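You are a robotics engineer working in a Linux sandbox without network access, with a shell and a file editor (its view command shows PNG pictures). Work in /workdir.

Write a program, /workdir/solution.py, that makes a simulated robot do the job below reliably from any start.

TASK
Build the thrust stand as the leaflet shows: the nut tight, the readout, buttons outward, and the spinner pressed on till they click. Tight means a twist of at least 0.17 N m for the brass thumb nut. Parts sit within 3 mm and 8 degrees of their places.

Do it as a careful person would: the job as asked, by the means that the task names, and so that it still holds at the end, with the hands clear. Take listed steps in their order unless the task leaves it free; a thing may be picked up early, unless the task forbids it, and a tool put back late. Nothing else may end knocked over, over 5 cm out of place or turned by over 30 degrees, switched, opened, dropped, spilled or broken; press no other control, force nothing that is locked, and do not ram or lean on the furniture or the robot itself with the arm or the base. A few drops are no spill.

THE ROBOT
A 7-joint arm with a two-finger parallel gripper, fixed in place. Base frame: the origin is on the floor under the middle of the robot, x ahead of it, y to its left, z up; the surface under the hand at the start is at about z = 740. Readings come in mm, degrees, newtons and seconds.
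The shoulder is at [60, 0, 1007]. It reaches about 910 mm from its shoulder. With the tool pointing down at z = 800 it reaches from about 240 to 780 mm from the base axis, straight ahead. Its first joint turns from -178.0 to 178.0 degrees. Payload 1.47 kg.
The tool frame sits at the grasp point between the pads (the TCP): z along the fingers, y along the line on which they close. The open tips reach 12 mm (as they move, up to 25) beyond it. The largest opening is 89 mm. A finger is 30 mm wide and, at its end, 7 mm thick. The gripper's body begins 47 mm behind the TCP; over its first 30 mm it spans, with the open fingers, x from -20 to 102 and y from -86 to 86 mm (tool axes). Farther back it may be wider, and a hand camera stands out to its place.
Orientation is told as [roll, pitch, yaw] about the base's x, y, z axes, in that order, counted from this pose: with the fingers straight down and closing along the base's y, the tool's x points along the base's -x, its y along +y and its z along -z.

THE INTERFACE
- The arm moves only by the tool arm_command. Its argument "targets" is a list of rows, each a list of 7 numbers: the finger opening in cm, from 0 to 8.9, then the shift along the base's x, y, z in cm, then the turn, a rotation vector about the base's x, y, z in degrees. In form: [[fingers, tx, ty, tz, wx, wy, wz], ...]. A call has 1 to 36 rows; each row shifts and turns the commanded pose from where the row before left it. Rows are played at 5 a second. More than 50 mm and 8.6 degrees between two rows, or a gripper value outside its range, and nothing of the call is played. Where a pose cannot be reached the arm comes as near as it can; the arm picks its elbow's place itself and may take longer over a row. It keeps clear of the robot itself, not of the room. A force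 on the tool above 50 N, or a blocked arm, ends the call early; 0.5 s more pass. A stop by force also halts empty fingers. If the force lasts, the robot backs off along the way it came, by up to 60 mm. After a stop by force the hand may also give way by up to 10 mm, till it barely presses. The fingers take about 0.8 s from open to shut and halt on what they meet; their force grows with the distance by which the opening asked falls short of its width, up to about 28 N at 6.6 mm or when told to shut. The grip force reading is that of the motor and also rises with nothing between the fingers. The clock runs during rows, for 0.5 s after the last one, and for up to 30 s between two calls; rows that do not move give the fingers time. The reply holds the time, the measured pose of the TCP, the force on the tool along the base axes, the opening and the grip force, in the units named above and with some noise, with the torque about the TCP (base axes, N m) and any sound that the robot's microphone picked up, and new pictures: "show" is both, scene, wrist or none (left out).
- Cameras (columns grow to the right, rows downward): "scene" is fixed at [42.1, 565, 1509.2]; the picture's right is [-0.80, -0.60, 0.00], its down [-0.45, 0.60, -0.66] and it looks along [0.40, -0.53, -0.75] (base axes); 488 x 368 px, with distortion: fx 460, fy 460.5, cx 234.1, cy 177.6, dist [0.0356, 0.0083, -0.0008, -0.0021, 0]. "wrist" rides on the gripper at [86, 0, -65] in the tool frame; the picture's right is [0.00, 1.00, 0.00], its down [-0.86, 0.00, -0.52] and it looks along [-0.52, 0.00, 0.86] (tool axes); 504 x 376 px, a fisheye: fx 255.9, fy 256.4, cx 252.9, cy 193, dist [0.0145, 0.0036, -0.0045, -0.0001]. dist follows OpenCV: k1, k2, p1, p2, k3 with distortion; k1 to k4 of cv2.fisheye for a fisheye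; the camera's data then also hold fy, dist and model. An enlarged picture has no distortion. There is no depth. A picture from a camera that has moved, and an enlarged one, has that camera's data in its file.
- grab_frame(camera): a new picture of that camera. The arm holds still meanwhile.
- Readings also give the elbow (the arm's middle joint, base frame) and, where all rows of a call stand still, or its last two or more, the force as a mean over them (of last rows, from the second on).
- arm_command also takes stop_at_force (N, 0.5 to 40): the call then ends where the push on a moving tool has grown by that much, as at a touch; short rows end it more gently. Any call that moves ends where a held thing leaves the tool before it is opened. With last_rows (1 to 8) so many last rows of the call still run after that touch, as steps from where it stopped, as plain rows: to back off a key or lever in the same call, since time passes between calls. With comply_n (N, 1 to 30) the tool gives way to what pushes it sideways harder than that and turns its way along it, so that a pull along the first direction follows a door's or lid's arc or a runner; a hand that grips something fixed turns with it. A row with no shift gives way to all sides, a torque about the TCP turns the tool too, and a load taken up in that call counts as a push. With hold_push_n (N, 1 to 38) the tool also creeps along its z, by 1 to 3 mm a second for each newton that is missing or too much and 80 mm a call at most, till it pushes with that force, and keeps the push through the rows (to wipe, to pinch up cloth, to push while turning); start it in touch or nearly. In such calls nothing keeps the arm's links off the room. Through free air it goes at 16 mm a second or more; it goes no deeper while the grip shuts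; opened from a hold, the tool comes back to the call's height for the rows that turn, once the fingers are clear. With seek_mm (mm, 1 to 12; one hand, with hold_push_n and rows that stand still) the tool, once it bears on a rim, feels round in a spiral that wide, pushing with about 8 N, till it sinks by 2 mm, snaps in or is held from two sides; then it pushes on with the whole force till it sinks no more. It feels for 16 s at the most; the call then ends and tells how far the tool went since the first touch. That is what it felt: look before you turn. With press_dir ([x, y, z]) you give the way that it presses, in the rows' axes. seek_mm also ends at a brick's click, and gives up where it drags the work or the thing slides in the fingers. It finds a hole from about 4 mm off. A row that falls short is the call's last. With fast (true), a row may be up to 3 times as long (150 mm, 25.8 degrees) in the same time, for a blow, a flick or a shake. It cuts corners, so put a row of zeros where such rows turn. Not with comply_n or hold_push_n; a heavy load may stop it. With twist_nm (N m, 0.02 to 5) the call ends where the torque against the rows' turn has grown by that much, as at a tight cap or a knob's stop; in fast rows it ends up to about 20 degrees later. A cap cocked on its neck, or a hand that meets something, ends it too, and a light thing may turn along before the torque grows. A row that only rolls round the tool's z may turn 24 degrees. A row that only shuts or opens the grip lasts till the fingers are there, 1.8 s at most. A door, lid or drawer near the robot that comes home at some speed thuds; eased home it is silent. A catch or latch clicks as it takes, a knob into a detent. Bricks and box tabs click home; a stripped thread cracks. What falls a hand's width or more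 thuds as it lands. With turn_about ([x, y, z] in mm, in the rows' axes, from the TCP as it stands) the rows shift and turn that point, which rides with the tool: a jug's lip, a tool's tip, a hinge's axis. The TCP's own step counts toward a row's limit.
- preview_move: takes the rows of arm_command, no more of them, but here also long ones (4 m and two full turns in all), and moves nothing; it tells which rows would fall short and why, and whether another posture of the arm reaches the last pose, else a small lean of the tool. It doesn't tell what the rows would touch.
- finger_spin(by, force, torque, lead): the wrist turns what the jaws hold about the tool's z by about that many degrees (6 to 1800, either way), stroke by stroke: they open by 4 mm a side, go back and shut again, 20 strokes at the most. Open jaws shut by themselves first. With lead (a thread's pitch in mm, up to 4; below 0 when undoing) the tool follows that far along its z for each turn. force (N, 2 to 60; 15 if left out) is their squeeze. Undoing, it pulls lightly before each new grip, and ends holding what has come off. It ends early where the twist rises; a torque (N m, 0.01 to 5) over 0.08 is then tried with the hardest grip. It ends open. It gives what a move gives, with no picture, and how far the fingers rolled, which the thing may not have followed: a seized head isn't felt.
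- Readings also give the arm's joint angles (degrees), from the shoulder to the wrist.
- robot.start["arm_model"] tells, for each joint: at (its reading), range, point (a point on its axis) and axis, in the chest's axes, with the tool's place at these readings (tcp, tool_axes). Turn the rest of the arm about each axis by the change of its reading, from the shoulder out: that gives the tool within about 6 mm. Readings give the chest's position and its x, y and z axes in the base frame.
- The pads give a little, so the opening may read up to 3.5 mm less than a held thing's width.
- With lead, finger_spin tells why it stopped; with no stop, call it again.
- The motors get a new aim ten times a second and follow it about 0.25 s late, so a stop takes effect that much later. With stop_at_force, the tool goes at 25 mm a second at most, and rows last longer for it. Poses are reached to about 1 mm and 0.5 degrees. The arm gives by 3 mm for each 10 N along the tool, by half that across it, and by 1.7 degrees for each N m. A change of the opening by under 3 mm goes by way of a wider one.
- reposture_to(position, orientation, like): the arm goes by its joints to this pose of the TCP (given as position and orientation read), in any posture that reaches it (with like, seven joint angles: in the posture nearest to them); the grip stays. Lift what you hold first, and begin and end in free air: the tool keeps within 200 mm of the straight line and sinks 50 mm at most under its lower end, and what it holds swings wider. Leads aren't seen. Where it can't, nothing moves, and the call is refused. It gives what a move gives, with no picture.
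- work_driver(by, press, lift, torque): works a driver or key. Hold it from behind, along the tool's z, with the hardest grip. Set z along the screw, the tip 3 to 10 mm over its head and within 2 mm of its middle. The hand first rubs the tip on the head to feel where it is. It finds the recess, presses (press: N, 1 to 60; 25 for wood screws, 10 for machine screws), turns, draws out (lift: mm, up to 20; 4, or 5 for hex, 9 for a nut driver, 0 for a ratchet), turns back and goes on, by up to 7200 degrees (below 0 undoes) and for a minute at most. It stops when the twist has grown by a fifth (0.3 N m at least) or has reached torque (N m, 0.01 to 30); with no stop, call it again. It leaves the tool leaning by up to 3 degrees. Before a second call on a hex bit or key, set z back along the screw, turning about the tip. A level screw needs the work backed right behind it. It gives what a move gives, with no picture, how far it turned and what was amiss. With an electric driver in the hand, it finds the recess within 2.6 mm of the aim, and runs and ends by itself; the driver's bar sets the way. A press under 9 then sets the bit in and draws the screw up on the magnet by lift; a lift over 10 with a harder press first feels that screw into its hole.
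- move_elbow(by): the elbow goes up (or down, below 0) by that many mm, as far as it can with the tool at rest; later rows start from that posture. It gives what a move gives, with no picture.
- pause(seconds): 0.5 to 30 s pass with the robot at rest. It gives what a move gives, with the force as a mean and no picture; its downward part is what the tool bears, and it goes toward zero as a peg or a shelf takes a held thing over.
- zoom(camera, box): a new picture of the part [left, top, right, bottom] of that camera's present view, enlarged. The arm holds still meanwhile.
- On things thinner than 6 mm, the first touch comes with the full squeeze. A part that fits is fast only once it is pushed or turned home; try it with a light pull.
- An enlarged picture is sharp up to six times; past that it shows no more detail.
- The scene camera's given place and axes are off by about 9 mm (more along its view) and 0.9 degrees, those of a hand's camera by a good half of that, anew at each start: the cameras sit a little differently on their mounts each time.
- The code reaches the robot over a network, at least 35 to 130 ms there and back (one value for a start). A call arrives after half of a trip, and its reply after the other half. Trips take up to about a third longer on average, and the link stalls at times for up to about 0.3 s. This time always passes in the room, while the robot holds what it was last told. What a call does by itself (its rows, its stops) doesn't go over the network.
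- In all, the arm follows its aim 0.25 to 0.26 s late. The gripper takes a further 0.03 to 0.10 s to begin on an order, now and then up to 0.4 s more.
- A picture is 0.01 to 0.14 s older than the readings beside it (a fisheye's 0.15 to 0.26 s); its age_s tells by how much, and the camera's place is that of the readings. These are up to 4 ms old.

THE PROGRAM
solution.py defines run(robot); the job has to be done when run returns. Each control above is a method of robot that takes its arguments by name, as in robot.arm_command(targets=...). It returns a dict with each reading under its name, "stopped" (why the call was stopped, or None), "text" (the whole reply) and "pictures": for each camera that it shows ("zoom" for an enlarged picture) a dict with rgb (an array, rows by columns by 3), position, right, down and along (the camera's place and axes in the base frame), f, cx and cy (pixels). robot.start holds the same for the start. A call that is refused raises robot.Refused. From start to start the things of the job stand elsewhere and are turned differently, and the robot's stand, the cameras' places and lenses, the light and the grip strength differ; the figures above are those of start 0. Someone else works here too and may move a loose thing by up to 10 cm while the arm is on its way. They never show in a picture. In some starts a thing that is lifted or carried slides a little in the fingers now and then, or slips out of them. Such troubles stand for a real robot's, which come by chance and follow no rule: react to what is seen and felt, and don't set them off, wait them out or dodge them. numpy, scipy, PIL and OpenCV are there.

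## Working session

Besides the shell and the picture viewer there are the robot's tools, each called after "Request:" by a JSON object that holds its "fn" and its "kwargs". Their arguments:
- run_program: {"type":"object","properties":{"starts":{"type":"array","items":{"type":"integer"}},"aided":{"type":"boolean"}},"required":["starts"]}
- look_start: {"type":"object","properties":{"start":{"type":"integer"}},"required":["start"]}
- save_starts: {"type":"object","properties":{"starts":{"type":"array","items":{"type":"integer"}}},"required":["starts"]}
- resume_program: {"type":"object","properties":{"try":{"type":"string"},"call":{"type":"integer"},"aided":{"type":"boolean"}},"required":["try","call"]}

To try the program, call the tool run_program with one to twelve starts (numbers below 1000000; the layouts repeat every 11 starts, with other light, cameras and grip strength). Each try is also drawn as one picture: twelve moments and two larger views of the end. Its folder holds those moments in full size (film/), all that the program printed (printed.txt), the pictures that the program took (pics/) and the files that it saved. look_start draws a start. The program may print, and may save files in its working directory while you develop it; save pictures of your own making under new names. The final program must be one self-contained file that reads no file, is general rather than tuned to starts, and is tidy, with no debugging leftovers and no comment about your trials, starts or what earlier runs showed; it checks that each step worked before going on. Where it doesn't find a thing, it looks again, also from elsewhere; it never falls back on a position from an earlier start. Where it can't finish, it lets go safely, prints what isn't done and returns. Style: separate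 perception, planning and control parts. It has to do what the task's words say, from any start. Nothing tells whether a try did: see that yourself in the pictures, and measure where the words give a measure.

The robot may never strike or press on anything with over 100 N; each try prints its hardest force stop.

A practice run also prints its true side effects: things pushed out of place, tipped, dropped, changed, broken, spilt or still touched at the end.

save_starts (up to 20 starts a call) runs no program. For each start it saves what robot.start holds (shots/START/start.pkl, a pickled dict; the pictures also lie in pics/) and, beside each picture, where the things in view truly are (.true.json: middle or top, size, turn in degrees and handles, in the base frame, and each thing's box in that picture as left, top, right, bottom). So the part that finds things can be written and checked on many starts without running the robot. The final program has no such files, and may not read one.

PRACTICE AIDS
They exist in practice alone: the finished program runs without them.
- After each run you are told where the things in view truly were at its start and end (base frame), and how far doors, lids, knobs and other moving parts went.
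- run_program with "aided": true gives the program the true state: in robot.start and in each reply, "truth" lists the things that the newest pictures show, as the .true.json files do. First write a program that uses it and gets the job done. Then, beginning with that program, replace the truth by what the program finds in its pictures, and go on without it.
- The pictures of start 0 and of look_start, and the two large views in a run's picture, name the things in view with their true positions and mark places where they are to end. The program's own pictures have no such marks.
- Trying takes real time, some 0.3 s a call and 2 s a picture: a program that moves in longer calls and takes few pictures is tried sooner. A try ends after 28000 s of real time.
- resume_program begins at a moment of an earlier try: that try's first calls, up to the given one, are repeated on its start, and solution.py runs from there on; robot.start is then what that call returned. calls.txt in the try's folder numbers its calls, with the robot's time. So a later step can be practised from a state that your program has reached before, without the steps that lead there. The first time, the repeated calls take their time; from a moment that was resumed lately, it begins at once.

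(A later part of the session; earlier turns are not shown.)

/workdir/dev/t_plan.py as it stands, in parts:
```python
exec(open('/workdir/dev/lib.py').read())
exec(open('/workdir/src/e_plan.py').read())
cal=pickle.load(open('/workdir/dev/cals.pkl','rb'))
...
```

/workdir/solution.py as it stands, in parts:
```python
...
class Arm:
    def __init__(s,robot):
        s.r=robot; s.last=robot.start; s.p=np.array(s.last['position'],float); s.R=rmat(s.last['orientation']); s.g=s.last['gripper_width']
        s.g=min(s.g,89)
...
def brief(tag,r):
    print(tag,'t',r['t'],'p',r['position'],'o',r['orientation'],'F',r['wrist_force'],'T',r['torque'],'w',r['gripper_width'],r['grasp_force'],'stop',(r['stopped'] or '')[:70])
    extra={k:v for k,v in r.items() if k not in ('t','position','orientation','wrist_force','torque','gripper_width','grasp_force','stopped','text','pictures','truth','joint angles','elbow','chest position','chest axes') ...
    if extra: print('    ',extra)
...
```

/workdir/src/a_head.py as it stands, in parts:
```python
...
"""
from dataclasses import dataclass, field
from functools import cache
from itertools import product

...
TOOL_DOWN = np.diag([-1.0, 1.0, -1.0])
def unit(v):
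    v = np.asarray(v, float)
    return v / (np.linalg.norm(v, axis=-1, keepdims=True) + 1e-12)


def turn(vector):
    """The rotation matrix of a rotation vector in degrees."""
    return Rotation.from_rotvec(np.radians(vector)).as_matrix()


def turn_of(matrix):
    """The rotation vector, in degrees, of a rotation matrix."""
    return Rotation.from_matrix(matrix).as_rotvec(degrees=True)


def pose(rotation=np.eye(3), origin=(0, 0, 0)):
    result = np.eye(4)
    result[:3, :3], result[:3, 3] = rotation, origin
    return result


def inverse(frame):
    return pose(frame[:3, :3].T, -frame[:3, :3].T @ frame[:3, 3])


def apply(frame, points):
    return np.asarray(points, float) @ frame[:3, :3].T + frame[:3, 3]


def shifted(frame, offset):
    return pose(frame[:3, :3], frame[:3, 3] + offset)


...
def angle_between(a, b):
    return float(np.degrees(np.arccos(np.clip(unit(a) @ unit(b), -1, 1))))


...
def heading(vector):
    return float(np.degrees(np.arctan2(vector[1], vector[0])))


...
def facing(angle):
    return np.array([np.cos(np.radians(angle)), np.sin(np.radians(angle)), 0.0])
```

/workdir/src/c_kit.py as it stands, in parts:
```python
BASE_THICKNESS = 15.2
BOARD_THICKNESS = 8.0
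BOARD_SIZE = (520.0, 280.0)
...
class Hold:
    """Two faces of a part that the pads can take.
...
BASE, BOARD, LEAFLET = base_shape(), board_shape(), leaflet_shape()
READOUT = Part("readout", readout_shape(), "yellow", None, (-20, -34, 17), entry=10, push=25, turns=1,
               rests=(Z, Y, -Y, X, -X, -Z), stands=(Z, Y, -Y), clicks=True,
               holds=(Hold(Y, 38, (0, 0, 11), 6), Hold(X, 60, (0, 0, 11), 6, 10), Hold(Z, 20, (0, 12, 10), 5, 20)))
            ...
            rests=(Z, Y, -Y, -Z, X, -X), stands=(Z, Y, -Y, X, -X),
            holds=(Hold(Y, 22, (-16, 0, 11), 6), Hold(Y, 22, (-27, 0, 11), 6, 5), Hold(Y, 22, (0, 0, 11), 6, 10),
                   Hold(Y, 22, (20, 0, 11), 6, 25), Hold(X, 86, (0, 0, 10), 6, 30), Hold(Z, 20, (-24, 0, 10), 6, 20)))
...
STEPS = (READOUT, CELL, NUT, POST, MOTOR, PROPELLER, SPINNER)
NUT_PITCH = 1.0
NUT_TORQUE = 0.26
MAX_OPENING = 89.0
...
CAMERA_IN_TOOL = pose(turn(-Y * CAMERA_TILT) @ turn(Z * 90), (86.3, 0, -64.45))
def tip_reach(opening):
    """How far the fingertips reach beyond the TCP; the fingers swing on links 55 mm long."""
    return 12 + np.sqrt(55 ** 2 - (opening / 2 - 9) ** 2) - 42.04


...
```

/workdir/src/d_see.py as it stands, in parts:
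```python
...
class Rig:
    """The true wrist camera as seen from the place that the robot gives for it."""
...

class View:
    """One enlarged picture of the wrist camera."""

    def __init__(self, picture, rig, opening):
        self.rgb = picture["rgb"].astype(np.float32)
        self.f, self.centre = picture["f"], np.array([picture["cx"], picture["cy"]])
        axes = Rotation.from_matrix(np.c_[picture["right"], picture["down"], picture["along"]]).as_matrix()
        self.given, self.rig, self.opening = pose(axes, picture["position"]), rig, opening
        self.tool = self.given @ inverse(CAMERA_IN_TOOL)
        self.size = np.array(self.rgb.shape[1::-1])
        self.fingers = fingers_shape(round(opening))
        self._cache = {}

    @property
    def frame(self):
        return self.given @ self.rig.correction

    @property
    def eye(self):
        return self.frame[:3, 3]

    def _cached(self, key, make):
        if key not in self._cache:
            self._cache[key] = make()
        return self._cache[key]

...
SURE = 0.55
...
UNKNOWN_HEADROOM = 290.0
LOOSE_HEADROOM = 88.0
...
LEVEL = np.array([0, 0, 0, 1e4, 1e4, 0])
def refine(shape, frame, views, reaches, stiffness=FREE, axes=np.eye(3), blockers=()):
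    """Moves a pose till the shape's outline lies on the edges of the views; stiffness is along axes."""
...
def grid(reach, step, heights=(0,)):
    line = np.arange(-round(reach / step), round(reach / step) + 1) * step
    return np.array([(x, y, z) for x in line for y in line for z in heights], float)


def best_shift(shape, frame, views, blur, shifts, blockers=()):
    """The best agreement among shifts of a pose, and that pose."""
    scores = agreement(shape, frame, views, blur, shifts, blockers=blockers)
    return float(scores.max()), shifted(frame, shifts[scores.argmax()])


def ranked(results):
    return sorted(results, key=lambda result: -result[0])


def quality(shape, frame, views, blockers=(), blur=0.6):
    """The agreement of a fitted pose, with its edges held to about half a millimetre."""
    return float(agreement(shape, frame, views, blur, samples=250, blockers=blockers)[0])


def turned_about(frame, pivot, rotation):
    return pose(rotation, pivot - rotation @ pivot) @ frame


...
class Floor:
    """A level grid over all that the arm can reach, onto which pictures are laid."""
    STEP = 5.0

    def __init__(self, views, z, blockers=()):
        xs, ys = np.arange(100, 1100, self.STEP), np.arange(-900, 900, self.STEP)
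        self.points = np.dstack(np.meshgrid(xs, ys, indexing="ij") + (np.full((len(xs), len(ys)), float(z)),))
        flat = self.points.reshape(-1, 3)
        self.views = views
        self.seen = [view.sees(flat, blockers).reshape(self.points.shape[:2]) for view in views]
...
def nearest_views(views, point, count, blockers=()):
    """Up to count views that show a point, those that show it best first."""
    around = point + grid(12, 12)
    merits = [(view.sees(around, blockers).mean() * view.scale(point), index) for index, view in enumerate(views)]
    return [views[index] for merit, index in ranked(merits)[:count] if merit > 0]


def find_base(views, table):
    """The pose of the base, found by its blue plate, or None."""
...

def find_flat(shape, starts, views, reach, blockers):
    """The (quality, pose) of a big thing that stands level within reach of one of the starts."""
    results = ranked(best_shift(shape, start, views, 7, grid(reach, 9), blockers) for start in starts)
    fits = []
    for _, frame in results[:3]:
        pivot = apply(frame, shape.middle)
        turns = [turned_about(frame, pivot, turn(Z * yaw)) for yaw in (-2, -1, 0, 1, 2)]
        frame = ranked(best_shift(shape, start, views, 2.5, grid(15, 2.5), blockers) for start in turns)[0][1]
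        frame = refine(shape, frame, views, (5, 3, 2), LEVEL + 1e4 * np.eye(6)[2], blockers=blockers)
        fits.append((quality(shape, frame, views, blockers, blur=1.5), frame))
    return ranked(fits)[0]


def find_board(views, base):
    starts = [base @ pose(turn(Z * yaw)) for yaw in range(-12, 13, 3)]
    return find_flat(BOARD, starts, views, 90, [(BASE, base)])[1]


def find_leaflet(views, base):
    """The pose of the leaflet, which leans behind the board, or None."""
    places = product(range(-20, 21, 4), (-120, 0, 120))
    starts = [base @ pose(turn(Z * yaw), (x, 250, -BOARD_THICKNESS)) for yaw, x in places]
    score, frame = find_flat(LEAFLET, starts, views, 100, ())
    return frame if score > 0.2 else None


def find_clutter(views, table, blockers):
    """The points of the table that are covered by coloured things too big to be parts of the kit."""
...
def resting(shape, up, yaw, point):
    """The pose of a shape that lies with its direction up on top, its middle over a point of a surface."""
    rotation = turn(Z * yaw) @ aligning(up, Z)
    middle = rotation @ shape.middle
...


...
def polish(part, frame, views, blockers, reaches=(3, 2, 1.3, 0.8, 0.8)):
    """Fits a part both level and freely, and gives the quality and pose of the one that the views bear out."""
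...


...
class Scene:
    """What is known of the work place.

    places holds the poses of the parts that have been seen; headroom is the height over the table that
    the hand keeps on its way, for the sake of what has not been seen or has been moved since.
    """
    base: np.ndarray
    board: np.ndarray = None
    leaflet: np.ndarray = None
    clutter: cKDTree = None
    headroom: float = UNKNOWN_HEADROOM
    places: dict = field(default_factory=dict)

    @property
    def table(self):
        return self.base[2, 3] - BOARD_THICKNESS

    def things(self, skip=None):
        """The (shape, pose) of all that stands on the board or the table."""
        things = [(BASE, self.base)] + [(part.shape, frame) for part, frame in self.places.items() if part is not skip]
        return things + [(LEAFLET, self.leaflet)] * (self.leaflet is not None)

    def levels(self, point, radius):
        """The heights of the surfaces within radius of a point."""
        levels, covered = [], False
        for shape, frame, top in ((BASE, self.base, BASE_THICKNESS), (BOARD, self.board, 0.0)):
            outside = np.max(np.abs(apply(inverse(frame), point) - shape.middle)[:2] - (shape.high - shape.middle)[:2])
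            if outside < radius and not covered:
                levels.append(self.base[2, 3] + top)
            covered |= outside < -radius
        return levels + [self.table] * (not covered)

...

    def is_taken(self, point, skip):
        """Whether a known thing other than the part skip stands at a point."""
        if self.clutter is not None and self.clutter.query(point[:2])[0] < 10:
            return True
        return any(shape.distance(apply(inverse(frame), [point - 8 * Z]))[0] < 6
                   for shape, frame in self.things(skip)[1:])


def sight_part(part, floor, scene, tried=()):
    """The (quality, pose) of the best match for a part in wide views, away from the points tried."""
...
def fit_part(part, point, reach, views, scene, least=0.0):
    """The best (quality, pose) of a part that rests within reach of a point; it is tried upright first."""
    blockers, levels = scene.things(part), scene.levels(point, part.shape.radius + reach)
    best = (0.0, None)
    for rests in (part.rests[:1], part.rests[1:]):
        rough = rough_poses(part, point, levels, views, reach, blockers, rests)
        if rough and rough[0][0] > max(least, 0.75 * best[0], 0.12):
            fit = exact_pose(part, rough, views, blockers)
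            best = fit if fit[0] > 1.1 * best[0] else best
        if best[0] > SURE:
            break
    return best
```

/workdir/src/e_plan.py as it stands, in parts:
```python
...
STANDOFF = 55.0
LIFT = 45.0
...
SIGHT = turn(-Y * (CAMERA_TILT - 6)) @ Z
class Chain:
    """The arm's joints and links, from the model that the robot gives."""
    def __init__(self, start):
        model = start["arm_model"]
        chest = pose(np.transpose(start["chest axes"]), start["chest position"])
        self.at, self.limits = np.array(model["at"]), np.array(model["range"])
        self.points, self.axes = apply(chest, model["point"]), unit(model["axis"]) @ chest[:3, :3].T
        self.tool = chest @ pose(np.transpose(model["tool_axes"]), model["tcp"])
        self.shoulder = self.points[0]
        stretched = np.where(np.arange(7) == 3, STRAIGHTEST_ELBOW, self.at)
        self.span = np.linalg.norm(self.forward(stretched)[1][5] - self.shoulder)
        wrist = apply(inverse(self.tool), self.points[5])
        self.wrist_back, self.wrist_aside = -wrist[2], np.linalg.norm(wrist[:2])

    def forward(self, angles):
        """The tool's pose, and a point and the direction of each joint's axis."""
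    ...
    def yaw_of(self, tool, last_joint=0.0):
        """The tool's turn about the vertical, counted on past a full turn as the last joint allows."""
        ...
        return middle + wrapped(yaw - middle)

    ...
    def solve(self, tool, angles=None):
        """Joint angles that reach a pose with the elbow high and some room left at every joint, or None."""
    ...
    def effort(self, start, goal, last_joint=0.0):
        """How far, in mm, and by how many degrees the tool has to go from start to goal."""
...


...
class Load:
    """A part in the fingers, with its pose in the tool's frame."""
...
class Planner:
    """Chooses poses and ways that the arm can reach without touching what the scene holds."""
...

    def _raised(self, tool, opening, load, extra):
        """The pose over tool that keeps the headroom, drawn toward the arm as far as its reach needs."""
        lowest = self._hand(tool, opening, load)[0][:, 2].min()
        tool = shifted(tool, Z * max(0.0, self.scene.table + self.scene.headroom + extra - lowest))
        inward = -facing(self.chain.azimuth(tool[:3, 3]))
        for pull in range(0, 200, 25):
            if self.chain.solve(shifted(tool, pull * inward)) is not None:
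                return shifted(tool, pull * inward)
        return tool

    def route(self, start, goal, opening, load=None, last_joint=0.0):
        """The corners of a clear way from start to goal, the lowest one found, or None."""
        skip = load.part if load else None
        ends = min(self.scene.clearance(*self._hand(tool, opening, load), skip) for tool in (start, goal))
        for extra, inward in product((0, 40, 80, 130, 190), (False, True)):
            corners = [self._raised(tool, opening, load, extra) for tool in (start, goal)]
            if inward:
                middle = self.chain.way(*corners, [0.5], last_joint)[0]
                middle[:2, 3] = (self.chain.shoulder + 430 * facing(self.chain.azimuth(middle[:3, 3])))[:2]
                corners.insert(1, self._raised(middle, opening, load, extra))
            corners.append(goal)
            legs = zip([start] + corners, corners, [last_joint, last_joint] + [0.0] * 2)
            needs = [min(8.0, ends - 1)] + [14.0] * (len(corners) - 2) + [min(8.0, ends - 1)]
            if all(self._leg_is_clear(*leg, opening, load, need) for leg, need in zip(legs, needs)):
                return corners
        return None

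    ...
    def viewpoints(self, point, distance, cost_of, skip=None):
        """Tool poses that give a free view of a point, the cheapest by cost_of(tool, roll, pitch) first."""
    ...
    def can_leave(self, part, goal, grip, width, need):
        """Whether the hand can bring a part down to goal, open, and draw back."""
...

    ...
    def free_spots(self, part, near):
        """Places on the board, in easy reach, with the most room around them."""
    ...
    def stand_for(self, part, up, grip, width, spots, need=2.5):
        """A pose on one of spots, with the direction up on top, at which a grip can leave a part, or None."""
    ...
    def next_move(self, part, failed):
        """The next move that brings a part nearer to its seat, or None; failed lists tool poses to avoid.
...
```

```bash
cd /workdir; python3 - <<'E'
s=open('src/c_kit.py').read()
s=s.replace("holds=(Hold(Y, 22, (-16, 0, 11), 6), Hold(Y, 22, (-27, 0, 11), 6, 5), Hold(Y, 22, (0, 0, 11), 6, 10),","holds=(Hold(Y, 22, (-24, 0, 11), 6), Hold(Y, 22, (-14, 0, 11), 6, 5), Hold(Y, 22, (0, 0, 11), 6, 10),")
s=s.replace("BASE_THICKNESS = 15.2\n","TABLE_HEIGHT = 740.0\nBASE_THICKNESS = 15.2\n")
open('src/c_kit.py','w').write(s)

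s=open('src/d_see.py').read()
s=s.replace('''    base: np.ndarray
    board''','''    table: float = TABLE_HEIGHT
    base: np.ndarray = None
    board''')
s=s.replace('''    @property
    def table(self):
        return self.base[2, 3] - BOARD_THICKNESS

''','')
s=s.replace('''        things = [(BASE, self.base)] + [(part.shape, frame) for part, frame in self.places.items() if part is not skip]
        return things + [(LEAFLET, self.leaflet)] * (self.leaflet is not None)
''','''        things = [(part.shape, frame) for part, frame in self.places.items() if part is not skip]
        return [thing for thing in [(BASE, self.base), (LEAFLET, self.leaflet)] + things if thing[1] is not None]

    def middle(self, part):
        return apply(self.places[part], part.shape.middle)
''')
s=s.replace('''    def levels(self, point, radius):
        """The heights of the surfaces within radius of a point."""
        levels, covered = [], False
''','''    def levels(self, part, point, radius):
        """The heights at which a part may rest within radius of a point."""
        if self.is_over_seat(part, point, 12) and point[2] > self.seats(part)[0][2, 3]:
            return list(self.seats(part)[0][2, 3] + np.arange(0, part.entry + 2, 4.0))
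        levels, covered = [], False
''')
s=s.replace('''    def is_taken(self''','''    def is_over_seat(self, part, point, within):
        """Whether a point is over or under the middle of a part's seat, once that seat has been built."""
        if part.parent is not None and part.parent not in self.fitted:
            return False
        return np.linalg.norm((apply(self.seats(part)[0], part.shape.middle) - point)[:2]) < within

    def misfit(self, part):
        """How far a part is from its seat: sideways, upward, and in degrees."""
        frame, seats = self.places[part], self.seats(part)
        offset = frame[:3, 3] - seats[0][:3, 3]
        angle = (min(np.linalg.norm(turn_of(frame[:3, :3] @ seat[:3, :3].T)) for seat in seats) if part.turns
                 else angle_between(frame[:3, 2], Z))
        return float(np.linalg.norm(offset[:2])), float(offset[2]), float(angle)

    def is_taken(self''')
s=s.replace('''    places: dict = field(default_factory=dict)
''','''    places: dict = field(default_factory=dict)
    fitted: list = field(default_factory=list)
''')
s=s.replace("for shape, frame in self.things(skip)[1:])","for shape, frame in self.things(skip) if shape is not BASE)")
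s=s.replace("scene.levels(point, part.shape.radius + reach)","scene.levels(part, point, part.shape.radius + reach)")
s=s.replace('''class View:
    """One enlarged picture of the wrist camera."""
''','''def given_tool(picture):
    """The tool's pose as it follows from the place that the robot gives for a wrist picture."""
    axes = Rotation.from_matrix(np.c_[picture["right"], picture["down"], picture["along"]]).as_matrix()
    return pose(axes, picture["position"]) @ inverse(CAMERA_IN_TOOL)


class View:
    """One enlarged picture of the wrist camera."""
''')
s=s.replace('''        axes = Rotation.from_matrix(np.c_[picture["right"], picture["down"], picture["along"]]).as_matrix()
        self.given, self.rig, self.opening = pose(axes, picture["position"]), rig, opening
        self.tool = self.given @ inverse(CAMERA_IN_TOOL)
''','''        self.tool, self.rig = given_tool(picture), rig
        self.given = self.tool @ CAMERA_IN_TOOL
''')
s=s.replace('''        ends''','''        ends''')
s+='''def held_pose(part, expected, view):
    """The (quality, pose) of a part between the pads, where it can only have slid or swung along them."""
    shape, axes = part.shape, view.tool[:3, :3]
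    pad = apply(view.tool, Z * 18)
    shifts = grid(12, 1.2)[:, [0, 2, 1]] @ axes.T
    swings = [turned_about(expected, pad, turn(axes[:, 1] * angle)) for angle in range(-30, 31, 3)]
    found = ranked(best_shift(shape, swing, [view], 1.0, shifts) for swing in swings)[0][1]
    stiffness = np.array([0.3, 100, 0.3, 100, 0.1, 5])
    fits = [refine(shape, start, [view], (1.5, 1, 0.7, 0.5), stiffness, axes) for start in (expected, found)]
    scores = [quality(shape, fit, [view], blur=0.4) for fit in fits]
    index = int(scores[1] > scores[0] + 0.04)
    return scores[index], fits[index]


'''
open('src/d_see.py','w').write(s)

s=open('src/e_plan.py').read()
s=s.replace('''    def route(self, start, goal, opening, load=None, last_joint=0.0):''','''    def route(self, start, goal, opening, load, last_joint):''')
open('src/e_plan.py','w').write(s)
E
cat > src/f_act.py <<'E'
# ======================================================================================================
# Control
# ======================================================================================================

class Trouble(Exception):
    """A step did not go as planned."""


class Arm:
    """Moves the tool by poses, in the base frame as the wrist camera gives it."""
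    ROWS_IN_CALL = 36
    GIVE = 0.3

    def __init__(self, robot):
        self.robot, self.reading, self.chain, self.rig = robot, robot.start, Chain(robot.start), Rig()
        self.biases, self.sounds = [], []
        self._note_bias(robot.start["pictures"]["wrist"])
        self.aim, self.grip = self.tool, min(self.opening, MAX_OPENING)

    def _read_tool(self):
        rotation = Rotation.from_euler("xyz", self.reading["orientation"], degrees=True).as_matrix()
        return pose(rotation @ TOOL_DOWN, self.reading["position"])

    def _note_bias(self, picture):
        seen, read = given_tool(picture), self._read_tool()
        self.biases.append(np.r_[seen[:3, 3] - read[:3, 3], turn_of(seen[:3, :3] @ read[:3, :3].T)])

    @property
    def tool(self):
        bias, read = np.median(self.biases, 0), self._read_tool()
        return pose(turn(bias[3:]) @ read[:3, :3], read[:3, 3] + bias[:3])

    @property
    def opening(self):
        return self.reading["gripper_width"]

    @property
    def angles(self):
        return np.array(self.reading["joint angles"])

    @property
    def is_holding(self):
        return self.grip == 0 and self.opening > 5

    def _note(self, reply):
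        self.reading = reply
        if reply.get("heard"):
            self.sounds.append(str(reply["heard"]))
        if reply["stopped"]:
            self.aim = self.tool
        return reply["stopped"]

    def _play(self, poses, **options):
        """Goes through poses, one for each row; gives the reason if that was stopped."""
        for first in range(0, len(poses), self.ROWS_IN_CALL):
            rows = []
            for target in poses[first:first + self.ROWS_IN_CALL]:
                shift, rotation = target[:3, 3] - self.aim[:3, 3], target[:3, :3] @ self.aim[:3, :3].T
                rows.append(np.round(np.r_[self.grip / 10, shift / 10, turn_of(rotation)], 5).tolist())
                self.aim = target
            stopped = self._note(self.robot.arm_command(targets=rows, **options))
            if stopped:
                return stopped
        return None

    def _eased(self, start, goal, step, last_joint):
        length, degrees = self.chain.effort(start, goal, last_joint)
        if length + degrees < 0.05:
            return []
        count = int(np.ceil(max(length / step, degrees / 7.5))) + 2
        speeds = np.minimum(3, np.minimum(np.arange(count) + 1, count - np.arange(count)))
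        return self.chain.way(start, goal, np.cumsum(speeds) / speeds.sum(), last_joint)

    def travel(self, corners, step=45.0, opening=None):
        """Goes through free air by corners and comes to rest; the opening changes after the first leg."""
        legs = [self._eased(start, goal, step, joint) for start, goal, joint
                in zip([self.aim] + corners, corners, [self.angles[6]] * 2 + [0.0] * len(corners))]
        stopped = None
        if opening is not None and abs(opening - self.grip) > 0.5:
            stopped, self.grip = self._play(legs.pop(0)), opening
        stopped = stopped or self._play(sum(legs, []) + [corners[-1]] * 2)
        if stopped:
            raise Trouble(stopped)
        self.settle(2.5)

    def settle(self, tolerance):
        """Takes out what the tool is short of its aim."""
        target = self.aim
        for _ in range(4):
            tool = self.tool
            off = np.linalg.norm(turn_of(target[:3, :3] @ tool[:3, :3].T))
            if np.linalg.norm(target[:3, 3] - tool[:3, 3]) < tolerance and off < 0.5 * tolerance:
                break
            self.aim = tool
            stopped = self._play(self._eased(tool, target, 10, self.angles[6]) + [target])
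            if stopped:
                raise Trouble(stopped)

    def feel(self, goal, force, step=2.0):
        """Goes slowly toward goal till the tool meets a force; tells whether it met one."""
        count = max(1, int(np.ceil(self.chain.effort(self.aim, goal, self.angles[6])[0] / step)))
        stopped = self._play(self.chain.way(self.aim, goal, np.arange(1, count + 1) / count, self.angles[6]),
                             stop_at_force=force)
        if stopped and "force" not in stopped:
            raise Trouble(stopped)
        return bool(stopped)

    def push(self, force, rows=6, **options):
        """Presses straight down with a force for some rows, then eases off."""
        self._play([self.aim] * rows, hold_push_n=force, press_dir=[0, 0, -1], **options)
        pressed, bearing = self.tool, self.reading["wrist_force"][2]
        self.aim = shifted(pressed, -Z * self.GIVE * bearing)
        if bearing > 2:
            self._play([pressed] * 2)

    def set_grip(self, opening):
        """Opens the fingers to a width, or shuts them with their full force at 0."""
        self.grip = float(opening)
        self._play([self.aim] * 2)

    def spin(self, degrees, lead, torque):
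        """Screws what is between the fingers; tells whether the twist rose to torque."""
        stopped = self._note(self.robot.finger_spin(by=degrees, force=15, torque=torque, lead=lead))
        self.aim, self.grip = self.tool, self.opening
        return bool(stopped) and "twist" in stopped

    def raise_elbow(self):
        """Brings the elbow back up if the arm has let it sink."""
        angles = self.chain.solve(self.tool)
        sunk = 0 if angles is None else self.chain.forward(angles)[1][3, 2] - self.reading["elbow"][2]
        if sunk > 15:
            with suppress(self.robot.Refused):
                self._note(self.robot.move_elbow(by=float(sunk + 10)))

    def reposture(self, goal):
        """Goes by the joints to a pose in wide free air, in the posture that the plans count on."""
        angles = self.chain.solve(goal)
        orientation = Rotation.from_matrix(goal[:3, :3] @ TOOL_DOWN).as_euler("xyz", degrees=True)
        with suppress(self.robot.Refused):
            self._note(self.robot.reposture_to(position=goal[:3, 3].tolist(), orientation=orientation.tolist(),
                                               like=angles.tolist()))
            self.aim = self.tool

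    def picture(self, point, radius):
        """An enlarged wrist picture of what lies within radius of a point."""
        lens = self.robot.start["pictures"]["wrist"]
        height, width = lens["rgb"].shape[:2]
        local = apply(inverse(self.tool @ CAMERA_IN_TOOL @ self.rig.correction), point)
        middle = (lens["cx"], lens["cy"]) + lens["f"] * np.radians(angle_between(local, Z)) * unit(local[:2])
        half = int(np.clip(lens["f"] * np.arctan(radius / np.linalg.norm(local)), 42, height / 2 - 1))
        left, top = (int(np.clip(at - half, 0, size - 2 * half)) for at, size in zip(middle, (width, height)))
        picture = self.robot.zoom(camera="wrist", box=[left, top, left + 2 * half, top + 2 * half])["pictures"]["zoom"]
        self._note_bias(picture)
        return View(picture, self.rig, self.opening)


class Eyes:
    """Takes the pictures that keep the scene up to date."""
    WIDE = 420.0
    CLOSE = 195.0
    CREDIBLE = 0.33

    def __init__(self, arm, scene, planner):
        self.arm, self.scene, self.planner = arm, scene, planner
        self.floor, self.close_views = None, {}

    def go(self, goal, opening=None, load=None):
        """Takes the hand to a pose by a clear way."""
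        width = load.width if load else opening
        corners = self.planner.route(self.arm.tool, goal, width, load, self.arm.angles[6])
        if corners is None:
            raise Trouble("there is no clear way")
        self.arm.travel(corners, 30.0 if load else 45.0, opening)
        self.arm.raise_elbow()

    def look(self, point, radius, distance, wish, skip=None):
        """A view of a point from the free viewpoint that suits wish(sight, roll, pitch) best, or None."""
        start = self.arm.tool
        yaw = self.arm.chain.yaw_of(start, self.arm.angles[6])

        def cost(tool, roll, pitch):
            swing = abs(self.arm.chain.azimuth(point) - roll - yaw)
            return wish(tool[:3, :3] @ SIGHT, roll, pitch) + 0.3 * swing + 0.1 * np.linalg.norm((tool - start)[:3, 3])

        for tool in islice(self.planner.viewpoints(point, distance, cost, skip), 4):
            with suppress(Trouble):
                self.go(tool, MAX_OPENING)
                return self.arm.picture(point, radius)
        return None

    def overlook(self, points, slant=0.0):
        """Wide views from above onto points."""
        def wish(sight, *_):
            return 3 * abs(angle_between(sight, -Z) - slant)

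        return [view for point in points if (view := self.look(point, 240, self.WIDE, wish))]

    def whole_table(self, offset=0):
        rows = ((-90 - offset, range(360 + offset, -400 - offset, -180)), (130 + offset, range(-360, 400, 180)))
        return apply(self.scene.base, [(x, y, 0) for y, xs in rows for x in xs])

    def survey(self):
        """Finds the base, the board, the leaflet and the parts, and corrects the camera's mount on the way."""
        scene, views = self.scene, []
        for azimuth in (15, -25, 55, 0, 35, -60):
            views += self.overlook([self.arm.chain.shoulder * (1, 1, 0) + 500 * facing(azimuth) + scene.table * Z])
            scene.base = find_base(views, scene.table)
            if scene.base is not None:
                break
        else:
            raise Trouble("the base is not to be seen")
        views += self.overlook(self.whole_table())
        scene.base = refine(BASE, scene.base, nearest_views(views, scene.base[:3, 3], 6), (12, 9, 7, 5, 4), LEVEL)
        scene.leaflet = find_leaflet(views, scene.base)
        scene.headroom = LOOSE_HEADROOM if scene.leaflet is not None else UNKNOWN_HEADROOM / 2
        self.calibrate()
        if scene.leaflet is not None:
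            scene.leaflet = settle_flat(LEAFLET, scene.leaflet, scene.table, views, ())[1]
        scene.board = find_board(views, scene.base)
        scene.clutter = find_clutter(views, scene.table, scene.things())
        self.take_stock(views)

    def calibrate(self):
        scene = self.scene
        stances = [(90, 25), (90, -12), (180, 0), (270, -12), (270, 25), (330, 0)]
        if self.arm.angles[6] > 0:
            stances = [(360 - roll, pitch) for roll, pitch in stances]
        views = [self.look(apply(scene.base, 20 * Z), 105, 230,
                           lambda _, roll, pitch: 2 * abs(roll - stance[0]) + 6 * abs(pitch - stance[1]))
                 for stance in stances]
        views = [view for view in views if view]
        scene.base = calibrate(self.arm.rig, scene.base, views)
        scene.table = scene.base[2, 3] - BOARD_THICKNESS
        if quality(BASE, scene.base, views) < self.CREDIBLE:
            raise Trouble("the base does not look as it should")

    def take_stock(self, views):
        """Looks in wide views for the loose parts that are unknown or no longer where they were."""
        scene = self.scene
        self.floor = Floor(views, scene.table + 20, scene.things()[:2])
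        for part in sorted(STEPS, key=lambda part: (not part.colour, -part.shape.radius)):
            if part in scene.places:
                near = nearest_views(views, scene.middle(part), 3, scene.things(part))
                if (part in scene.fitted or len(near) < 2
                        or quality(part.shape, scene.places[part], near, scene.things(part), 2.0) > 0.3):
                    continue
            score, frame = sight_part(part, self.floor, scene)
            if score > 0.25:
                self.place(part, frame)

    def place(self, part, frame, views=()):
        self.scene.places[part], self.close_views[part] = frame, list(views)

    def close_look(self, part, point, others):
        """A near view of a part from another side than the views others."""
        def wish(sight, *_):
            apart = [angle_between(sight, point - view.eye) for view in others]
            return 2 * abs(angle_between(sight, -Z) - 32) + 8 * sum(max(0.0, 48 - angle) for angle in apart)

        return self.look(point, part.shape.radius + 24, self.CLOSE, wish, part)

    def inspect(self, part, views=()):
        """Measures a part from near; tells whether it is about where it was thought to be."""
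        scene, views, point = self.scene, list(views), self.scene.middle(part)
        for count in (2, 3):
            for _ in range(count - len(views)):
                views += filter(None, [self.close_look(part, point, views)])
            if not views:
                return False
            score, frame = polish(part, scene.places[part], views, scene.things(part))
            if score < SURE or not self.close_views.get(part):
                found = fit_part(part, point, 14, views, scene)
                score, frame = found if found[0] > score + 0.02 else (score, frame)
            if score > SURE or score < 0.7 * self.CREDIBLE:
                break
        if score > self.CREDIBLE:
            self.place(part, frame, views)
        return score > self.CREDIBLE

    def locate(self, part):
        """Measures a part; if it is not where it was, looks around there and then over the whole table."""
        scene, tried = self.scene, []
        last = scene.middle(part) if part in scene.places else None
        for attempt in range(8):
            if part in scene.places:
                if self.inspect(part):
                    return
                tried += [scene.middle(part)] * (attempt > 0)
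                del scene.places[part]
            if attempt == 0 and last is not None:
                around = [(*(last + 80 * facing(angle))[:2], scene.table) for angle in (45, 135, 225, 315)]
                self.take_stock(self.overlook(np.array(around)))
            elif attempt in (2, 5):
                tried.clear()
                self.take_stock(self.overlook(self.whole_table(40 * attempt - 80), 5.0 * attempt))
            else:
                score, frame = sight_part(part, self.floor, scene, tried)
                if score > 0.15:
                    self.place(part, frame)
        raise LookupError(f"the {part.name} is not to be found")

    def confirm(self, part):
        """Checks from where the hand is that a part has not been moved, and sharpens its pose."""
        scene = self.scene
        view = self.arm.picture(scene.middle(part), part.shape.radius + 24)
        blockers, views = scene.things(part), self.close_views[part][-2:] + [view]
        if quality(part.shape, scene.places[part], [view], blockers, 1.0) < 0.8 * self.CREDIBLE:
            return False
        self.place(part, polish(part, scene.places[part], views, blockers, (1.5, 1, 0.8))[1], views)
        return True

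    def check_load(self, load):
        """Brings the pose of a held part up to date where it has slid in the fingers."""
        if not self.arm.is_holding:
            raise Trouble(f"the {load.part.name} has left the fingers")
        shape = load.part.shape
        view = self.arm.picture(apply(self.arm.tool @ load.frame, shape.middle), shape.radius + 14)
        expected = view.tool @ load.frame
        score, found = held_pose(load.part, expected, view)
        if score > 0.7 * self.CREDIBLE and np.abs(apply(found, shape.points) - apply(expected, shape.points)).max() > 1:
            load.frame = inverse(view.tool) @ found


class Builder:
    """Carries out the steps of the leaflet and checks each."""
    ATTEMPTS = 9

    def __init__(self, robot):
        self.arm, self.scene = Arm(robot), Scene()
        self.planner = Planner(self.arm.chain, self.scene)
        self.eyes = Eyes(self.arm, self.scene, self.planner)
        self.load, self.fast = None, set()

    def mount(self, part):
        """Brings a part to its seat and makes it fast, starting over from a new look after any trouble."""
        failed = []
        for _ in range(self.ATTEMPTS):
            try:
                self.eyes.locate(part)
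                aside, above, angle = self.scene.misfit(part) if self.is_near_seat(part) else (np.inf, 0, 0)
                if aside < 2.5 and angle < 6 and above < 1.3 and (part in self.fast or not needs_force(part)):
                    self.scene.fitted.append(part)
                    return
                self.fast.discard(part)
                if aside < 2.5 and angle < 6 and part.thread and above < part.thread + 2.5:
                    self.tighten(part)
                elif aside < 2.5 and angle < 6 and part.clicks and above < part.entry - 3:
                    self.press_home(part)
                else:
                    self.bring(part, failed)
            except Trouble as trouble:
                print(f"{part.name}: {trouble}")
                self.recover()
        raise Trouble(f"the {part.name} would not go on")

    def is_near_seat(self, part):
        return self.scene.is_over_seat(part, self.scene.middle(part), 15)

    def bring(self, part, failed):
        """Takes a part and fits it, or puts it down where it can be taken better."""
        scene = self.scene
        for other in STEPS:
            if (other is not part and other in scene.places and not self.eyes.close_views[other]
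                    and np.linalg.norm(scene.middle(other) - scene.middle(part)) < 75 + other.shape.radius):
                self.eyes.inspect(other)
        move = self.planner.next_move(part, failed)
        if move is None:
            raise Trouble("there is no way to take it")
        failed.append(scene.places[part] @ move.grip)
        self.pick(part, move)
        failed.pop()
        if move.fits:
            self.fit(move.goal)
        else:
            self.set_down(move.goal)

    def pick(self, part, move):
        arm, scene = self.arm, self.scene
        self.eyes.go(scene.places[part] @ move.grip @ pose(origin=-Z * STANDOFF), move.opening)
        if not self.eyes.confirm(part):
            raise Trouble("it is no longer where it was")
        target = scene.places[part] @ move.grip
        if not arm.feel(target @ pose(origin=-Z * 19), 4, step=4.5):
            arm.settle(0.6 if move.opening - move.width < 10 else 1.5)
            arm.feel(target, 4, step=3)
        if np.linalg.norm((arm.tool - target)[:3, 3]) > 3:
            arm.travel([target @ pose(origin=-Z * STANDOFF)], 10)
            raise Trouble("the fingers met something on the way to it")
        arm.set_grip(0)
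        if abs(arm.opening - move.width + 1) > 2.7:
            arm.set_grip(move.opening)
            arm.travel([target @ pose(origin=-Z * STANDOFF)], 10)
            raise Trouble("the fingers did not close on it")
        slack = inverse(arm.tool) @ target
        slack = pose(turn(turn_of(slack[:3, :3]) * Y), slack[:3, 3] * (1, 0, 1))
        self.load = Load(part, slack @ inverse(move.grip), move.width)
        arm.travel([shifted(arm.aim, Z * LIFT)], 9)

    def holding(self, frame):
        """The tool's pose that gives the held part a pose."""
        return frame @ inverse(self.load.frame)

    def let_go(self, frame):
        """Opens the fingers, draws them back, and notes where the part has been left."""
        arm, load = self.arm, self.load
        arm.set_grip(min(load.width + 10, MAX_OPENING))
        self.load = None
        self.eyes.place(load.part, frame, self.eyes.close_views[load.part])
        arm.travel([arm.aim @ pose(origin=-Z * STANDOFF)], 10)

    def set_down(self, goal):
        arm, load = self.arm, self.load
        self.eyes.go(self.holding(shifted(goal, Z * 25)), load=load)
        self.eyes.check_load(load)
        arm.travel([self.holding(shifted(goal, Z * 12))], 10)
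        arm.feel(self.holding(shifted(goal, -Z * 12)), 2.5)
        self.let_go(goal)

    def fit(self, seat):
        """Puts the held part onto its pins, peg or stud, and presses it home."""
        arm, load, part = self.arm, self.load, self.load.part
        rest, way = shifted(seat, Z * part.thread), part.entry - part.thread
        self.eyes.go(self.holding(shifted(rest, Z * (way + 22))), load=load)
        for attempt in range(3):
            self.eyes.check_load(load)
            if not self.planner.can_leave(part, rest, inverse(load.frame), load.width, 1.0):
                raise Trouble("it has slid too far in the fingers")
            arm.travel([self.holding(shifted(rest, Z * (way + 4)))], 8)
            arm.settle(0.7)
            heard = len(arm.sounds)
            if self.slide_on(rest, way, 3 + attempt):
                arm.push(part.push)
                if part.clicks and any("snap" in sound or "click" in sound for sound in arm.sounds[heard:]):
                    self.fast.add(part)
                self.let_go(seat)
                return
            arm.travel([shifted(arm.aim, Z * (way + 22 - self.gap(rest)))], 5)
        raise Trouble("it does not slide on")

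    def gap(self, rest):
        """How far the held part is over a pose."""
        return (self.arm.tool @ self.load.frame - rest)[2, 3]

    def slide_on(self, rest, way, seek):
        """Lowers the held part over its pin; feels around if it lands on the rim, and gives way if it binds."""
        arm, part = self.arm, self.load.part
        for stage in range(4):
            arm.feel(shifted(arm.aim, -Z * (self.gap(rest) + 3)), 3)
            gap = self.gap(rest)
            if gap < 1.5:
                return True
            if gap > way - 3 and stage == 0:
                arm.push(max(part.push, 8), seek_mm=seek)
            elif gap < way - 1.5:
                arm.push(max(part.push, 8), rows=10, comply_n=1.5)
            else:
                return False
            if not arm.is_holding:
                raise Trouble("it has left the fingers")
            if self.gap(rest) < 1.5:
                return True
        return False

    def tighten(self, part):
        """Screws the nut down from where it sits on the stud till the twist is reached."""
        arm, hold = self.arm, part.holds[0]
        seat, above = self.scene.seats(part)[0], self.scene.misfit(part)[1]
        start = pose(turn(Z * (arm.chain.azimuth(seat[:3, 3]) - 100)) @ TOOL_DOWN,
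                     seat[:3, 3] + Z * (above + hold.spot[2] - hold.depth + tip_reach(hold.width)))
        self.eyes.go(shifted(start, Z * 30), hold.width + 12)
        if arm.feel(start, 4, step=3):
            raise Trouble("the fingers met something on the way to it")
        arm.settle(0.7)
        for _ in range(3):
            if arm.spin(1440, NUT_PITCH, NUT_TORQUE):
                self.fast.add(part)
                break
        arm.set_grip(hold.width + 14)
        arm.travel([shifted(arm.aim, Z * STANDOFF)], 10)

    def press_home(self, part):
        """Presses on the middle of a part with the shut fingertips, clear of its buttons."""
        arm, frame = self.arm, self.scene.places[part]
        top = apply(frame, (0, 4 * (part is READOUT), part.shape.high[2]))
        yaw = heading(self.scene.base[:3, 0])
        tool = pose(turn(Z * yaw) @ TOOL_DOWN, top + Z * tip_reach(0))
        self.eyes.go(shifted(tool, Z * 20), 0.0)
        arm.feel(shifted(tool, -Z * part.entry), 4)
        arm.push(part.push + 8, rows=10)
        self.fast.add(part)
        arm.travel([shifted(arm.aim, Z * STANDOFF)], 10)

    def recover(self):
        """Frees the hand after trouble: puts down what it holds, or notes where that must have fallen."""
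        arm, scene, load = self.arm, self.scene, self.load
        if load and arm.is_holding:
            with suppress(Trouble):
                self.put_aside()
        if self.load:
            part, frame = load.part, arm.tool @ load.frame
            if scene.is_over_seat(part, apply(frame, part.shape.middle), 12):
                self.eyes.place(part, scene.seats(part)[0])
            else:
                self.eyes.place(part, resting(part.shape, Z, 0, (*frame[:2, 3], scene.table)))
            if arm.is_holding:
                arm.feel(shifted(arm.aim, -Z * 250), 2.5, step=4)
            arm.set_grip(min(load.width + 10, MAX_OPENING))
            self.load = None
        with suppress(Trouble):
            self.stand_clear()

    def put_aside(self):
        load = self.load
        self.eyes.check_load(load)
        spots = self.planner.free_spots(load.part, self.arm.tool[:3, 3])
        for up in load.part.stands:
            goal = self.planner.stand_for(load.part, up, inverse(load.frame), load.width, spots, 0.0)
            if goal is not None:
                return self.set_down(goal)

    def stand_clear(self):
        """Lifts the empty hand well over everything, and sets the arm's posture right if it has drifted."""
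        arm, chain = self.arm, self.arm.chain
        arm.travel([self.planner.raised(arm.tool, arm.opening, None, 30)], 20)
        planned = chain.solve(arm.tool)
        if planned is None or np.abs(planned - arm.angles).max() > 40:
            azimuth = chain.azimuth(arm.tool[:3, 3])
            spot = chain.shoulder * (1, 1, 0) + 400 * facing(azimuth) + Z * (self.scene.table + 360)
            with suppress(Trouble):
                arm.travel([pose(arm.tool[:3, :3], spot)], 30)
            arm.reposture(pose(turn(Z * (azimuth - 180)) @ TOOL_DOWN, spot))

    def build(self):
        self.eyes.survey()
        for part in STEPS:
            self.mount(part)


def needs_force(part):
    return part.clicks or part.thread > 0


def run(robot):
    builder = Builder(robot)
    try:
        builder.build()
    except (Trouble, LookupError, robot.Refused) as trouble:
        print(f"Stopped: {trouble}.")
    with suppress(Trouble, robot.Refused):
        builder.recover()
    missing = [part.name for part in STEPS if part not in builder.scene.fitted]
    print("Not done: " + ", ".join(missing) if missing else "The thrust stand is built.")
E
python3 - <<'E'
import re
s=open('/workdir/src/a_head.py').read()
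s=s.replace("from dataclasses","from contextlib import suppress\nfrom dataclasses").replace("import product","import islice, product")
open('/workdir/src/a_head.py','w').write(s)
s=open('/workdir/src/e_plan.py').read().replace("_raised(","raised(")
open('/workdir/src/e_plan.py','w').write(s)
s=open('/workdir/src/d_see.py').read()
a=s.index('def find_flat('); b=s.index('def find_board')
s=s[:a]+'''def settle_flat(shape, frame, z, views, blockers):
    """The (quality, pose) of a big thing that stands level at a height, near a pose."""
    frame = shifted(frame, Z * (z - frame[2, 3]))
    turns = [turned_about(frame, apply(frame, shape.middle), turn(Z * yaw)) for yaw in (-2, -1, 0, 1, 2)]
    frame = ranked(best_shift(shape, start, views, 2.5, grid(20, 2.5), blockers) for start in turns)[0][1]
    frame = refine(shape, frame, views, (5, 3, 2), LEVEL + 1e4 * np.eye(6)[2], blockers=blockers)
    return quality(shape, frame, views, blockers, blur=2), frame


def find_flat(shape, starts, views, reach, blockers):
    """The (quality, pose) of a big thing that stands level within reach of one of the starts."""
    results = ranked(best_shift(shape, start, views, 7, grid(reach, 9), blockers) for start in starts)
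    return ranked(settle_flat(shape, frame, frame[2, 3], views, blockers) for _, frame in results[:3])[0]


'''+s[b:]
open('/workdir/src/d_see.py','w').write(s)
E
cat > dev/debug.py <<'E'


# ---- dev only ----
import time as _time, pickle as _pickle
np.set_printoptions(precision=2,suppress=True,linewidth=200)
_T0=_time.time(); _S={'arm':None,'n':0,'depth':0}
def _show(T): return np.round(np.r_[T[:3,3],Rotation.from_matrix(T[:3,:3]).as_euler('xyz',degrees=True)],1)
def _log(*a):
    arm=_S['arm']; print(f"[{_time.time()-_T0:4.0f} {arm.reading['t'] if arm else 0:5.0f} #{_S['n']}]",*a,flush=True)
def _wrap(owner,name,after=None,before=None):
    f=getattr(owner,name) if not isinstance(owner,dict) else owner[name]
    def g(*a,**k):
        if before: before(*a,**k)
        r=f(*a,**k)
        if after: after(r,*a,**k)
        return r
    if isinstance(owner,dict): owner[name]=g
    else: setattr(owner,name,g)
_G=globals()
def _init(r,self,robot): _S['arm']=self
_wrap(Arm,'__init__',_init)
def _note(r,self,reply):
    _S['n']+=1
    if reply.get('heard') or (r and 'changed by as much' not in r): _log('   note',(r or '')[:90],reply.get('heard'),reply['joint angles'],reply['gripper_width'])
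_wrap(Arm,'_note',_note)
_S['views']=[]
def _vinit(r,self,picture,rig,opening):
    _S['n']+=1; self.id=_S['n']; _S['views'].append((self.id,{k:picture[k] for k in ('position','right','down','along','f','cx','cy')},opening))
    cv2.imwrite(f'v{self.id:03d}.png',picture['rgb'][:,:,::-1]); _pickle.dump(_S['views'],open('views.pkl','wb'))
_wrap(View,'__init__',_vinit)
def _ids(vs): return [v.id for v in vs]
def _dump(sc,rig):
    _pickle.dump(dict(corr=rig.correction,table=sc.table,base=sc.base,board=sc.board,leaflet=sc.leaflet,places={p.name:T for p,T in sc.places.items()},fitted=[p.name for p in sc.fitted],clutter=None if sc.clutter is None else sc.clutter.data),open(f"scene{_S['n']:03d}.pkl",'wb'))
_wrap(_G,'calibrate',lambda r,rig,base,views:_log('calib',_show(r),_show(rig.correction),np.array([quality(BASE,r,[v]) for v in views]),_ids(views)))
_wrap(_G,'sight_part',lambda r,part,floor,*a:_log(' sight',part.name,round(r[0],2),None if r[1] is None else _show(r[1]),_ids(floor.views)[0]))
_wrap(_G,'find_flat',lambda r,*a:_log(' flat',round(r[0],2),_show(r[1])))
def _insp(r,self,part,*a):
    sc=self.scene; T=sc.places[part]; vs=self.close_views[part]
    _log('inspect',part.name,r,_show(T),r and np.array([quality(part.shape,T,[v],sc.things(part)) for v in vs]),r and _ids(vs),np.array(sc.misfit(part)) if sc.is_over_seat(part,sc.middle(part),15) else ''); _dump(sc,self.arm.rig)
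_wrap(Eyes,'inspect',_insp)
def _conf(r,self,part):
    sc=self.scene; T=sc.places[part]; _log(' confirm',r,_show(T),r and np.array([quality(part.shape,T,[v],sc.things(part)) for v in self.close_views[part]]))
_wrap(Eyes,'confirm',_conf)
def _held(r,part,expected,view):
    d=inverse(view.tool); a=apply(d@r[1],part.shape.middle)-apply(d@expected,part.shape.middle)
    _log(' held',view.id,round(r[0],2),round(quality(part.shape,expected,[view],blur=0.4),2),'shift',a,'turn',turn_of((d@r[1]@inverse(d@expected))[:3,:3]))
    _pickle.dump((part.name,expected),open(f'held{view.id:03d}.pkl','wb'))
_wrap(_G,'held_pose',_held)
def _move(m,self,part,failed):
    if m is None: return _log('move NONE')
    a,b=self.scene.places[part]@m.grip,m.goal@m.grip
    _log('move',part.name,'FIT' if m.fits else f'DOWN {_show(m.goal)}',m.width,m.opening,'tilt',round(angle_between(a[:3,2],-Z)),round(angle_between(b[:3,2],-Z)),'at',np.round(m.grip[:3,3]))
_wrap(Planner,'next_move',_move)
def _state(tag):
    def f(r,self,*a,**k):
        arm=_S['arm']; b=_S.get('b'); extra=''
        if b and b.load and _S.get('rest') is not None: extra=f"off {(arm.tool@b.load.frame-_S['rest'])[:3,3]}"
        _log('  ',tag,r,k or '','err',(arm.tool-arm.aim)[:3,3],'F',arm.reading['wrist_force'],'T',arm.reading['torque'],'w',arm.opening,extra)
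    return f
for _n in ('feel','push','spin'): _wrap(Arm,_n,_state(_n))
_wrap(Arm,'set_grip',lambda r,self,o:o==0 and _log('   shut',self.opening,self.reading['grasp_force'],self.reading['wrist_force']))
def _binit(r,self,robot): _S['b']=self
_wrap(Builder,'__init__',_binit)
def _slide(self,rest,*a): _S['rest']=rest; _log('   start off',(self.arm.tool@self.load.frame-rest)[:3,3],self.arm.angles.round())
_wrap(Builder,'slide_on',None,_slide)
_wrap(Builder,'let_go',None,lambda *a:_S.update(rest=None))
_wrap(Builder,'press_home',None,lambda *a:_log('PRESS HOME'))
_wrap(Arm,'reposture',lambda r,self,g:_log('REPOSTURE',self.angles))
def _trouble(self,*a): Exception.__init__(self,*a); _log('TROUBLE',*a)
Trouble.__init__=_trouble
E
cat > dev/build.sh <<'E'
#!/bin/sh
# build.sh [dev]
cd /workdir; cat src/[a-f]_*.py > solution.py
if [ "$1" = dev ]; then cat dev/debug.py >> solution.py; fi
python3 -m pyflakes solution.py 2>/dev/null; python3 -c "import ast;ast.parse(open('solution.py').read())"
E
chmod +x dev/build.sh; dev/build.sh dev; python3 -c "import solution"; wc -l solution.py
```

```text
2028 solution.py
```

Request:
{"fn": "run_program", "kwargs": {"starts": [0]}}

```text
start 0: the program ran to its end; ended at 1111 s after 476 calls; force stops 0; side effects: none; picture: runs/013_start0/film.png
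truly, at the start (base frame, mm): thrust stand base middle [450.0, 139.0, 778.0], turned -89.0 degrees; load cell middle [329.0, 239.0, 761.0], turned -110.0 degrees; motor post middle [348.0, 49.0, 783.0], turned 127.0 degrees; test motor middle [356.0, 126.0, 776.0], turned -88.0 degrees; green test propeller middle [542.0, -40.0, 757.0], turned -74.0 degrees; brass thumb nut middle [347.0, 376.0, 755.0], turned -140.0 degrees; spinner cap middle [480.0, -99.0, 760.0], turned 123.0 degrees; readout module middle [568.0, 170.0, 758.0], turned -97.0 degrees; grey work board middle [480.0, 139.0, 749.0], turned -89.0 degrees; thrust stand leaflet middle [763.0, 102.0, 873.0], turned -93.0 degrees
truly, at the end (base frame, mm): thrust stand base middle [451.0, 139.0, 778.0], turned -89.0 degrees; load cell middle [472.0, 147.0, 791.0], turned -89.0 degrees; motor post middle [473.0, 116.0, 831.0], turned -90.0 degrees; test motor middle [473.0, 116.0, 884.0], turned -180.0 degrees; green test propeller middle [473.0, 116.0, 899.0], turned -91.0 degrees; brass thumb nut middle [472.0, 180.0, 803.0], turned -97.0 degrees; spinner cap middle [473.0, 116.0, 917.0], turned 139.0 degrees; readout module middle [417.0, 159.0, 776.0], turned -90.0 degrees; grey work board middle [481.0, 140.0, 749.0], turned -89.0 degrees; thrust stand leaflet middle [763.0, 102.0, 873.0], turned -93.0 degrees
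]    feel False {'step': 4.5} err [-2.3   0.93 -0.92] F [0.5, 0.1, 0.0] T [0.0, -0.03, 0.02] w 38.1 
[1800   973 #407]    feel False {'step': 3} err [ 1.7  -0.77  1.18] F [0.8, -0.1, -0.6] T [0.01, -0.01, 0.02] w 38.1 
[1803   975 #408]    shut 19.7 28.1 [-0.6, -0.2, -0.7]
[1819   981 #411]  held 411 0.47 0.09 shift [-1.01 -0.   -1.08] turn [-0.    0.09  0.  ]
[1829   986 #414]    start off [-0.37  0.22 12.51] [ 32.  -6. -16. 128.  -2.  58.  46.]
[1835   989 #415]    feel True  err [0. 0. 0.] F [-0.7, -0.2, 1.9] T [-0.03, 0.0, 0.03] w 19.4 off [-0.37  0.62  1.81]
[1845   991 #416]    note  snap [31.7, -4.8, -16.2, 129.1, -1.2, 54.9, 46.0] 19.4
[1849   992 #417]    push None {'rows': 10, 'comply_n': 1.5} err [-1.9 -0.8 -0.1] F [0.9, -0.6, 10.4] T [0.07, -0.22, 0.01] w 19.4 off [ 1.03  0.37 -3.6 ]
[1860   995 #419]    push None  err [-0.9 -0.7 -0.1] F [0.0, 2.2, 13.7] T [0.16, -0.12, -0.01] w 19.4 off [ 1.55 -0.09 -3.8 ]
[1884  1009 #427] inspect spinner True [473.5 114.5 904.4  -0.    0.   30.2] [0.67 0.71] [425, 427] [0.74 1.37 0.  ]
[1884  1009 #427] PRESS HOME
[1893  1016 #430]    feel True  err [0. 0. 0.] F [-0.6, 0.0, 1.9] T [0.04, 0.02, 0.01] w 0.0 
[1903  1020 #432]    push None {'rows': 10} err [-3.9 -0.5 -0.1] F [-0.7, -0.4, 17.8] T [0.03, -0.01, -0.02] w 0.0 
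[1927  1032 #439] inspect spinner True [473.6 115.1 904.4  -0.    0.   30.6] [0.71 0.65] [437, 439] [0.22 1.38 0.  ]
[1927  1032 #439] PRESS HOME
[1941  1042 #442]    feel True  err [0. 0. 0.] F [-0.7, -0.5, 0.1] T [-0.01, -0.01, 0.01] w 0.0 
[1953  1045 #444]    push None {'rows': 10} err [-3.1 -0.2 -2.9] F [1.9, 0.6, 17.2] T [-0.03, 0.01, 0.03] w 0.0 
[1990  1058 #451] inspect spinner True [473.9 115.3 904.4  -0.    0.   31. ] [0.7  0.66] [449, 451] [0.22 1.36 0.  ]
[1990  1058 #451] PRESS HOME
[2012  1067 #454]    feel True  err [0. 0. 0.] F [-0.7, 0.2, -0.1] T [-0.01, 0.04, -0.01] w 0.1 
[2026  1071 #456]    push None {'rows': 10} err [-4.   0.1  0.1] F [-1.9, -1.0, 19.3] T [-0.07, 0.02, 0.0] w 0.1 
[2062  1083 #463] inspect spinner True [473.9 115.5 904.5   0.   -0.   30.7] [0.7  0.63] [461, 463] [0.4  1.46 0.  ]
[2062  1083 #463] PRESS HOME
[2084  1092 #466]    feel True  err [0. 0. 0.] F [-0.2, 0.9, 0.2] T [0.02, 0.03, 0.03] w 0.0 
[2100  1096 #468]    push None {'rows': 10} err [-3.1 -0.8  0. ] F [-1.3, -0.5, 18.2] T [0.0, 0.05, -0.02] w 0.0 
[2132  1108 #475] inspect spinner True [474.  115.6 904.1  -0.   -0.   30.8] [0.72 0.64] [473, 475] [0.5  1.03 0.  ]
The thrust stand is built.
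```

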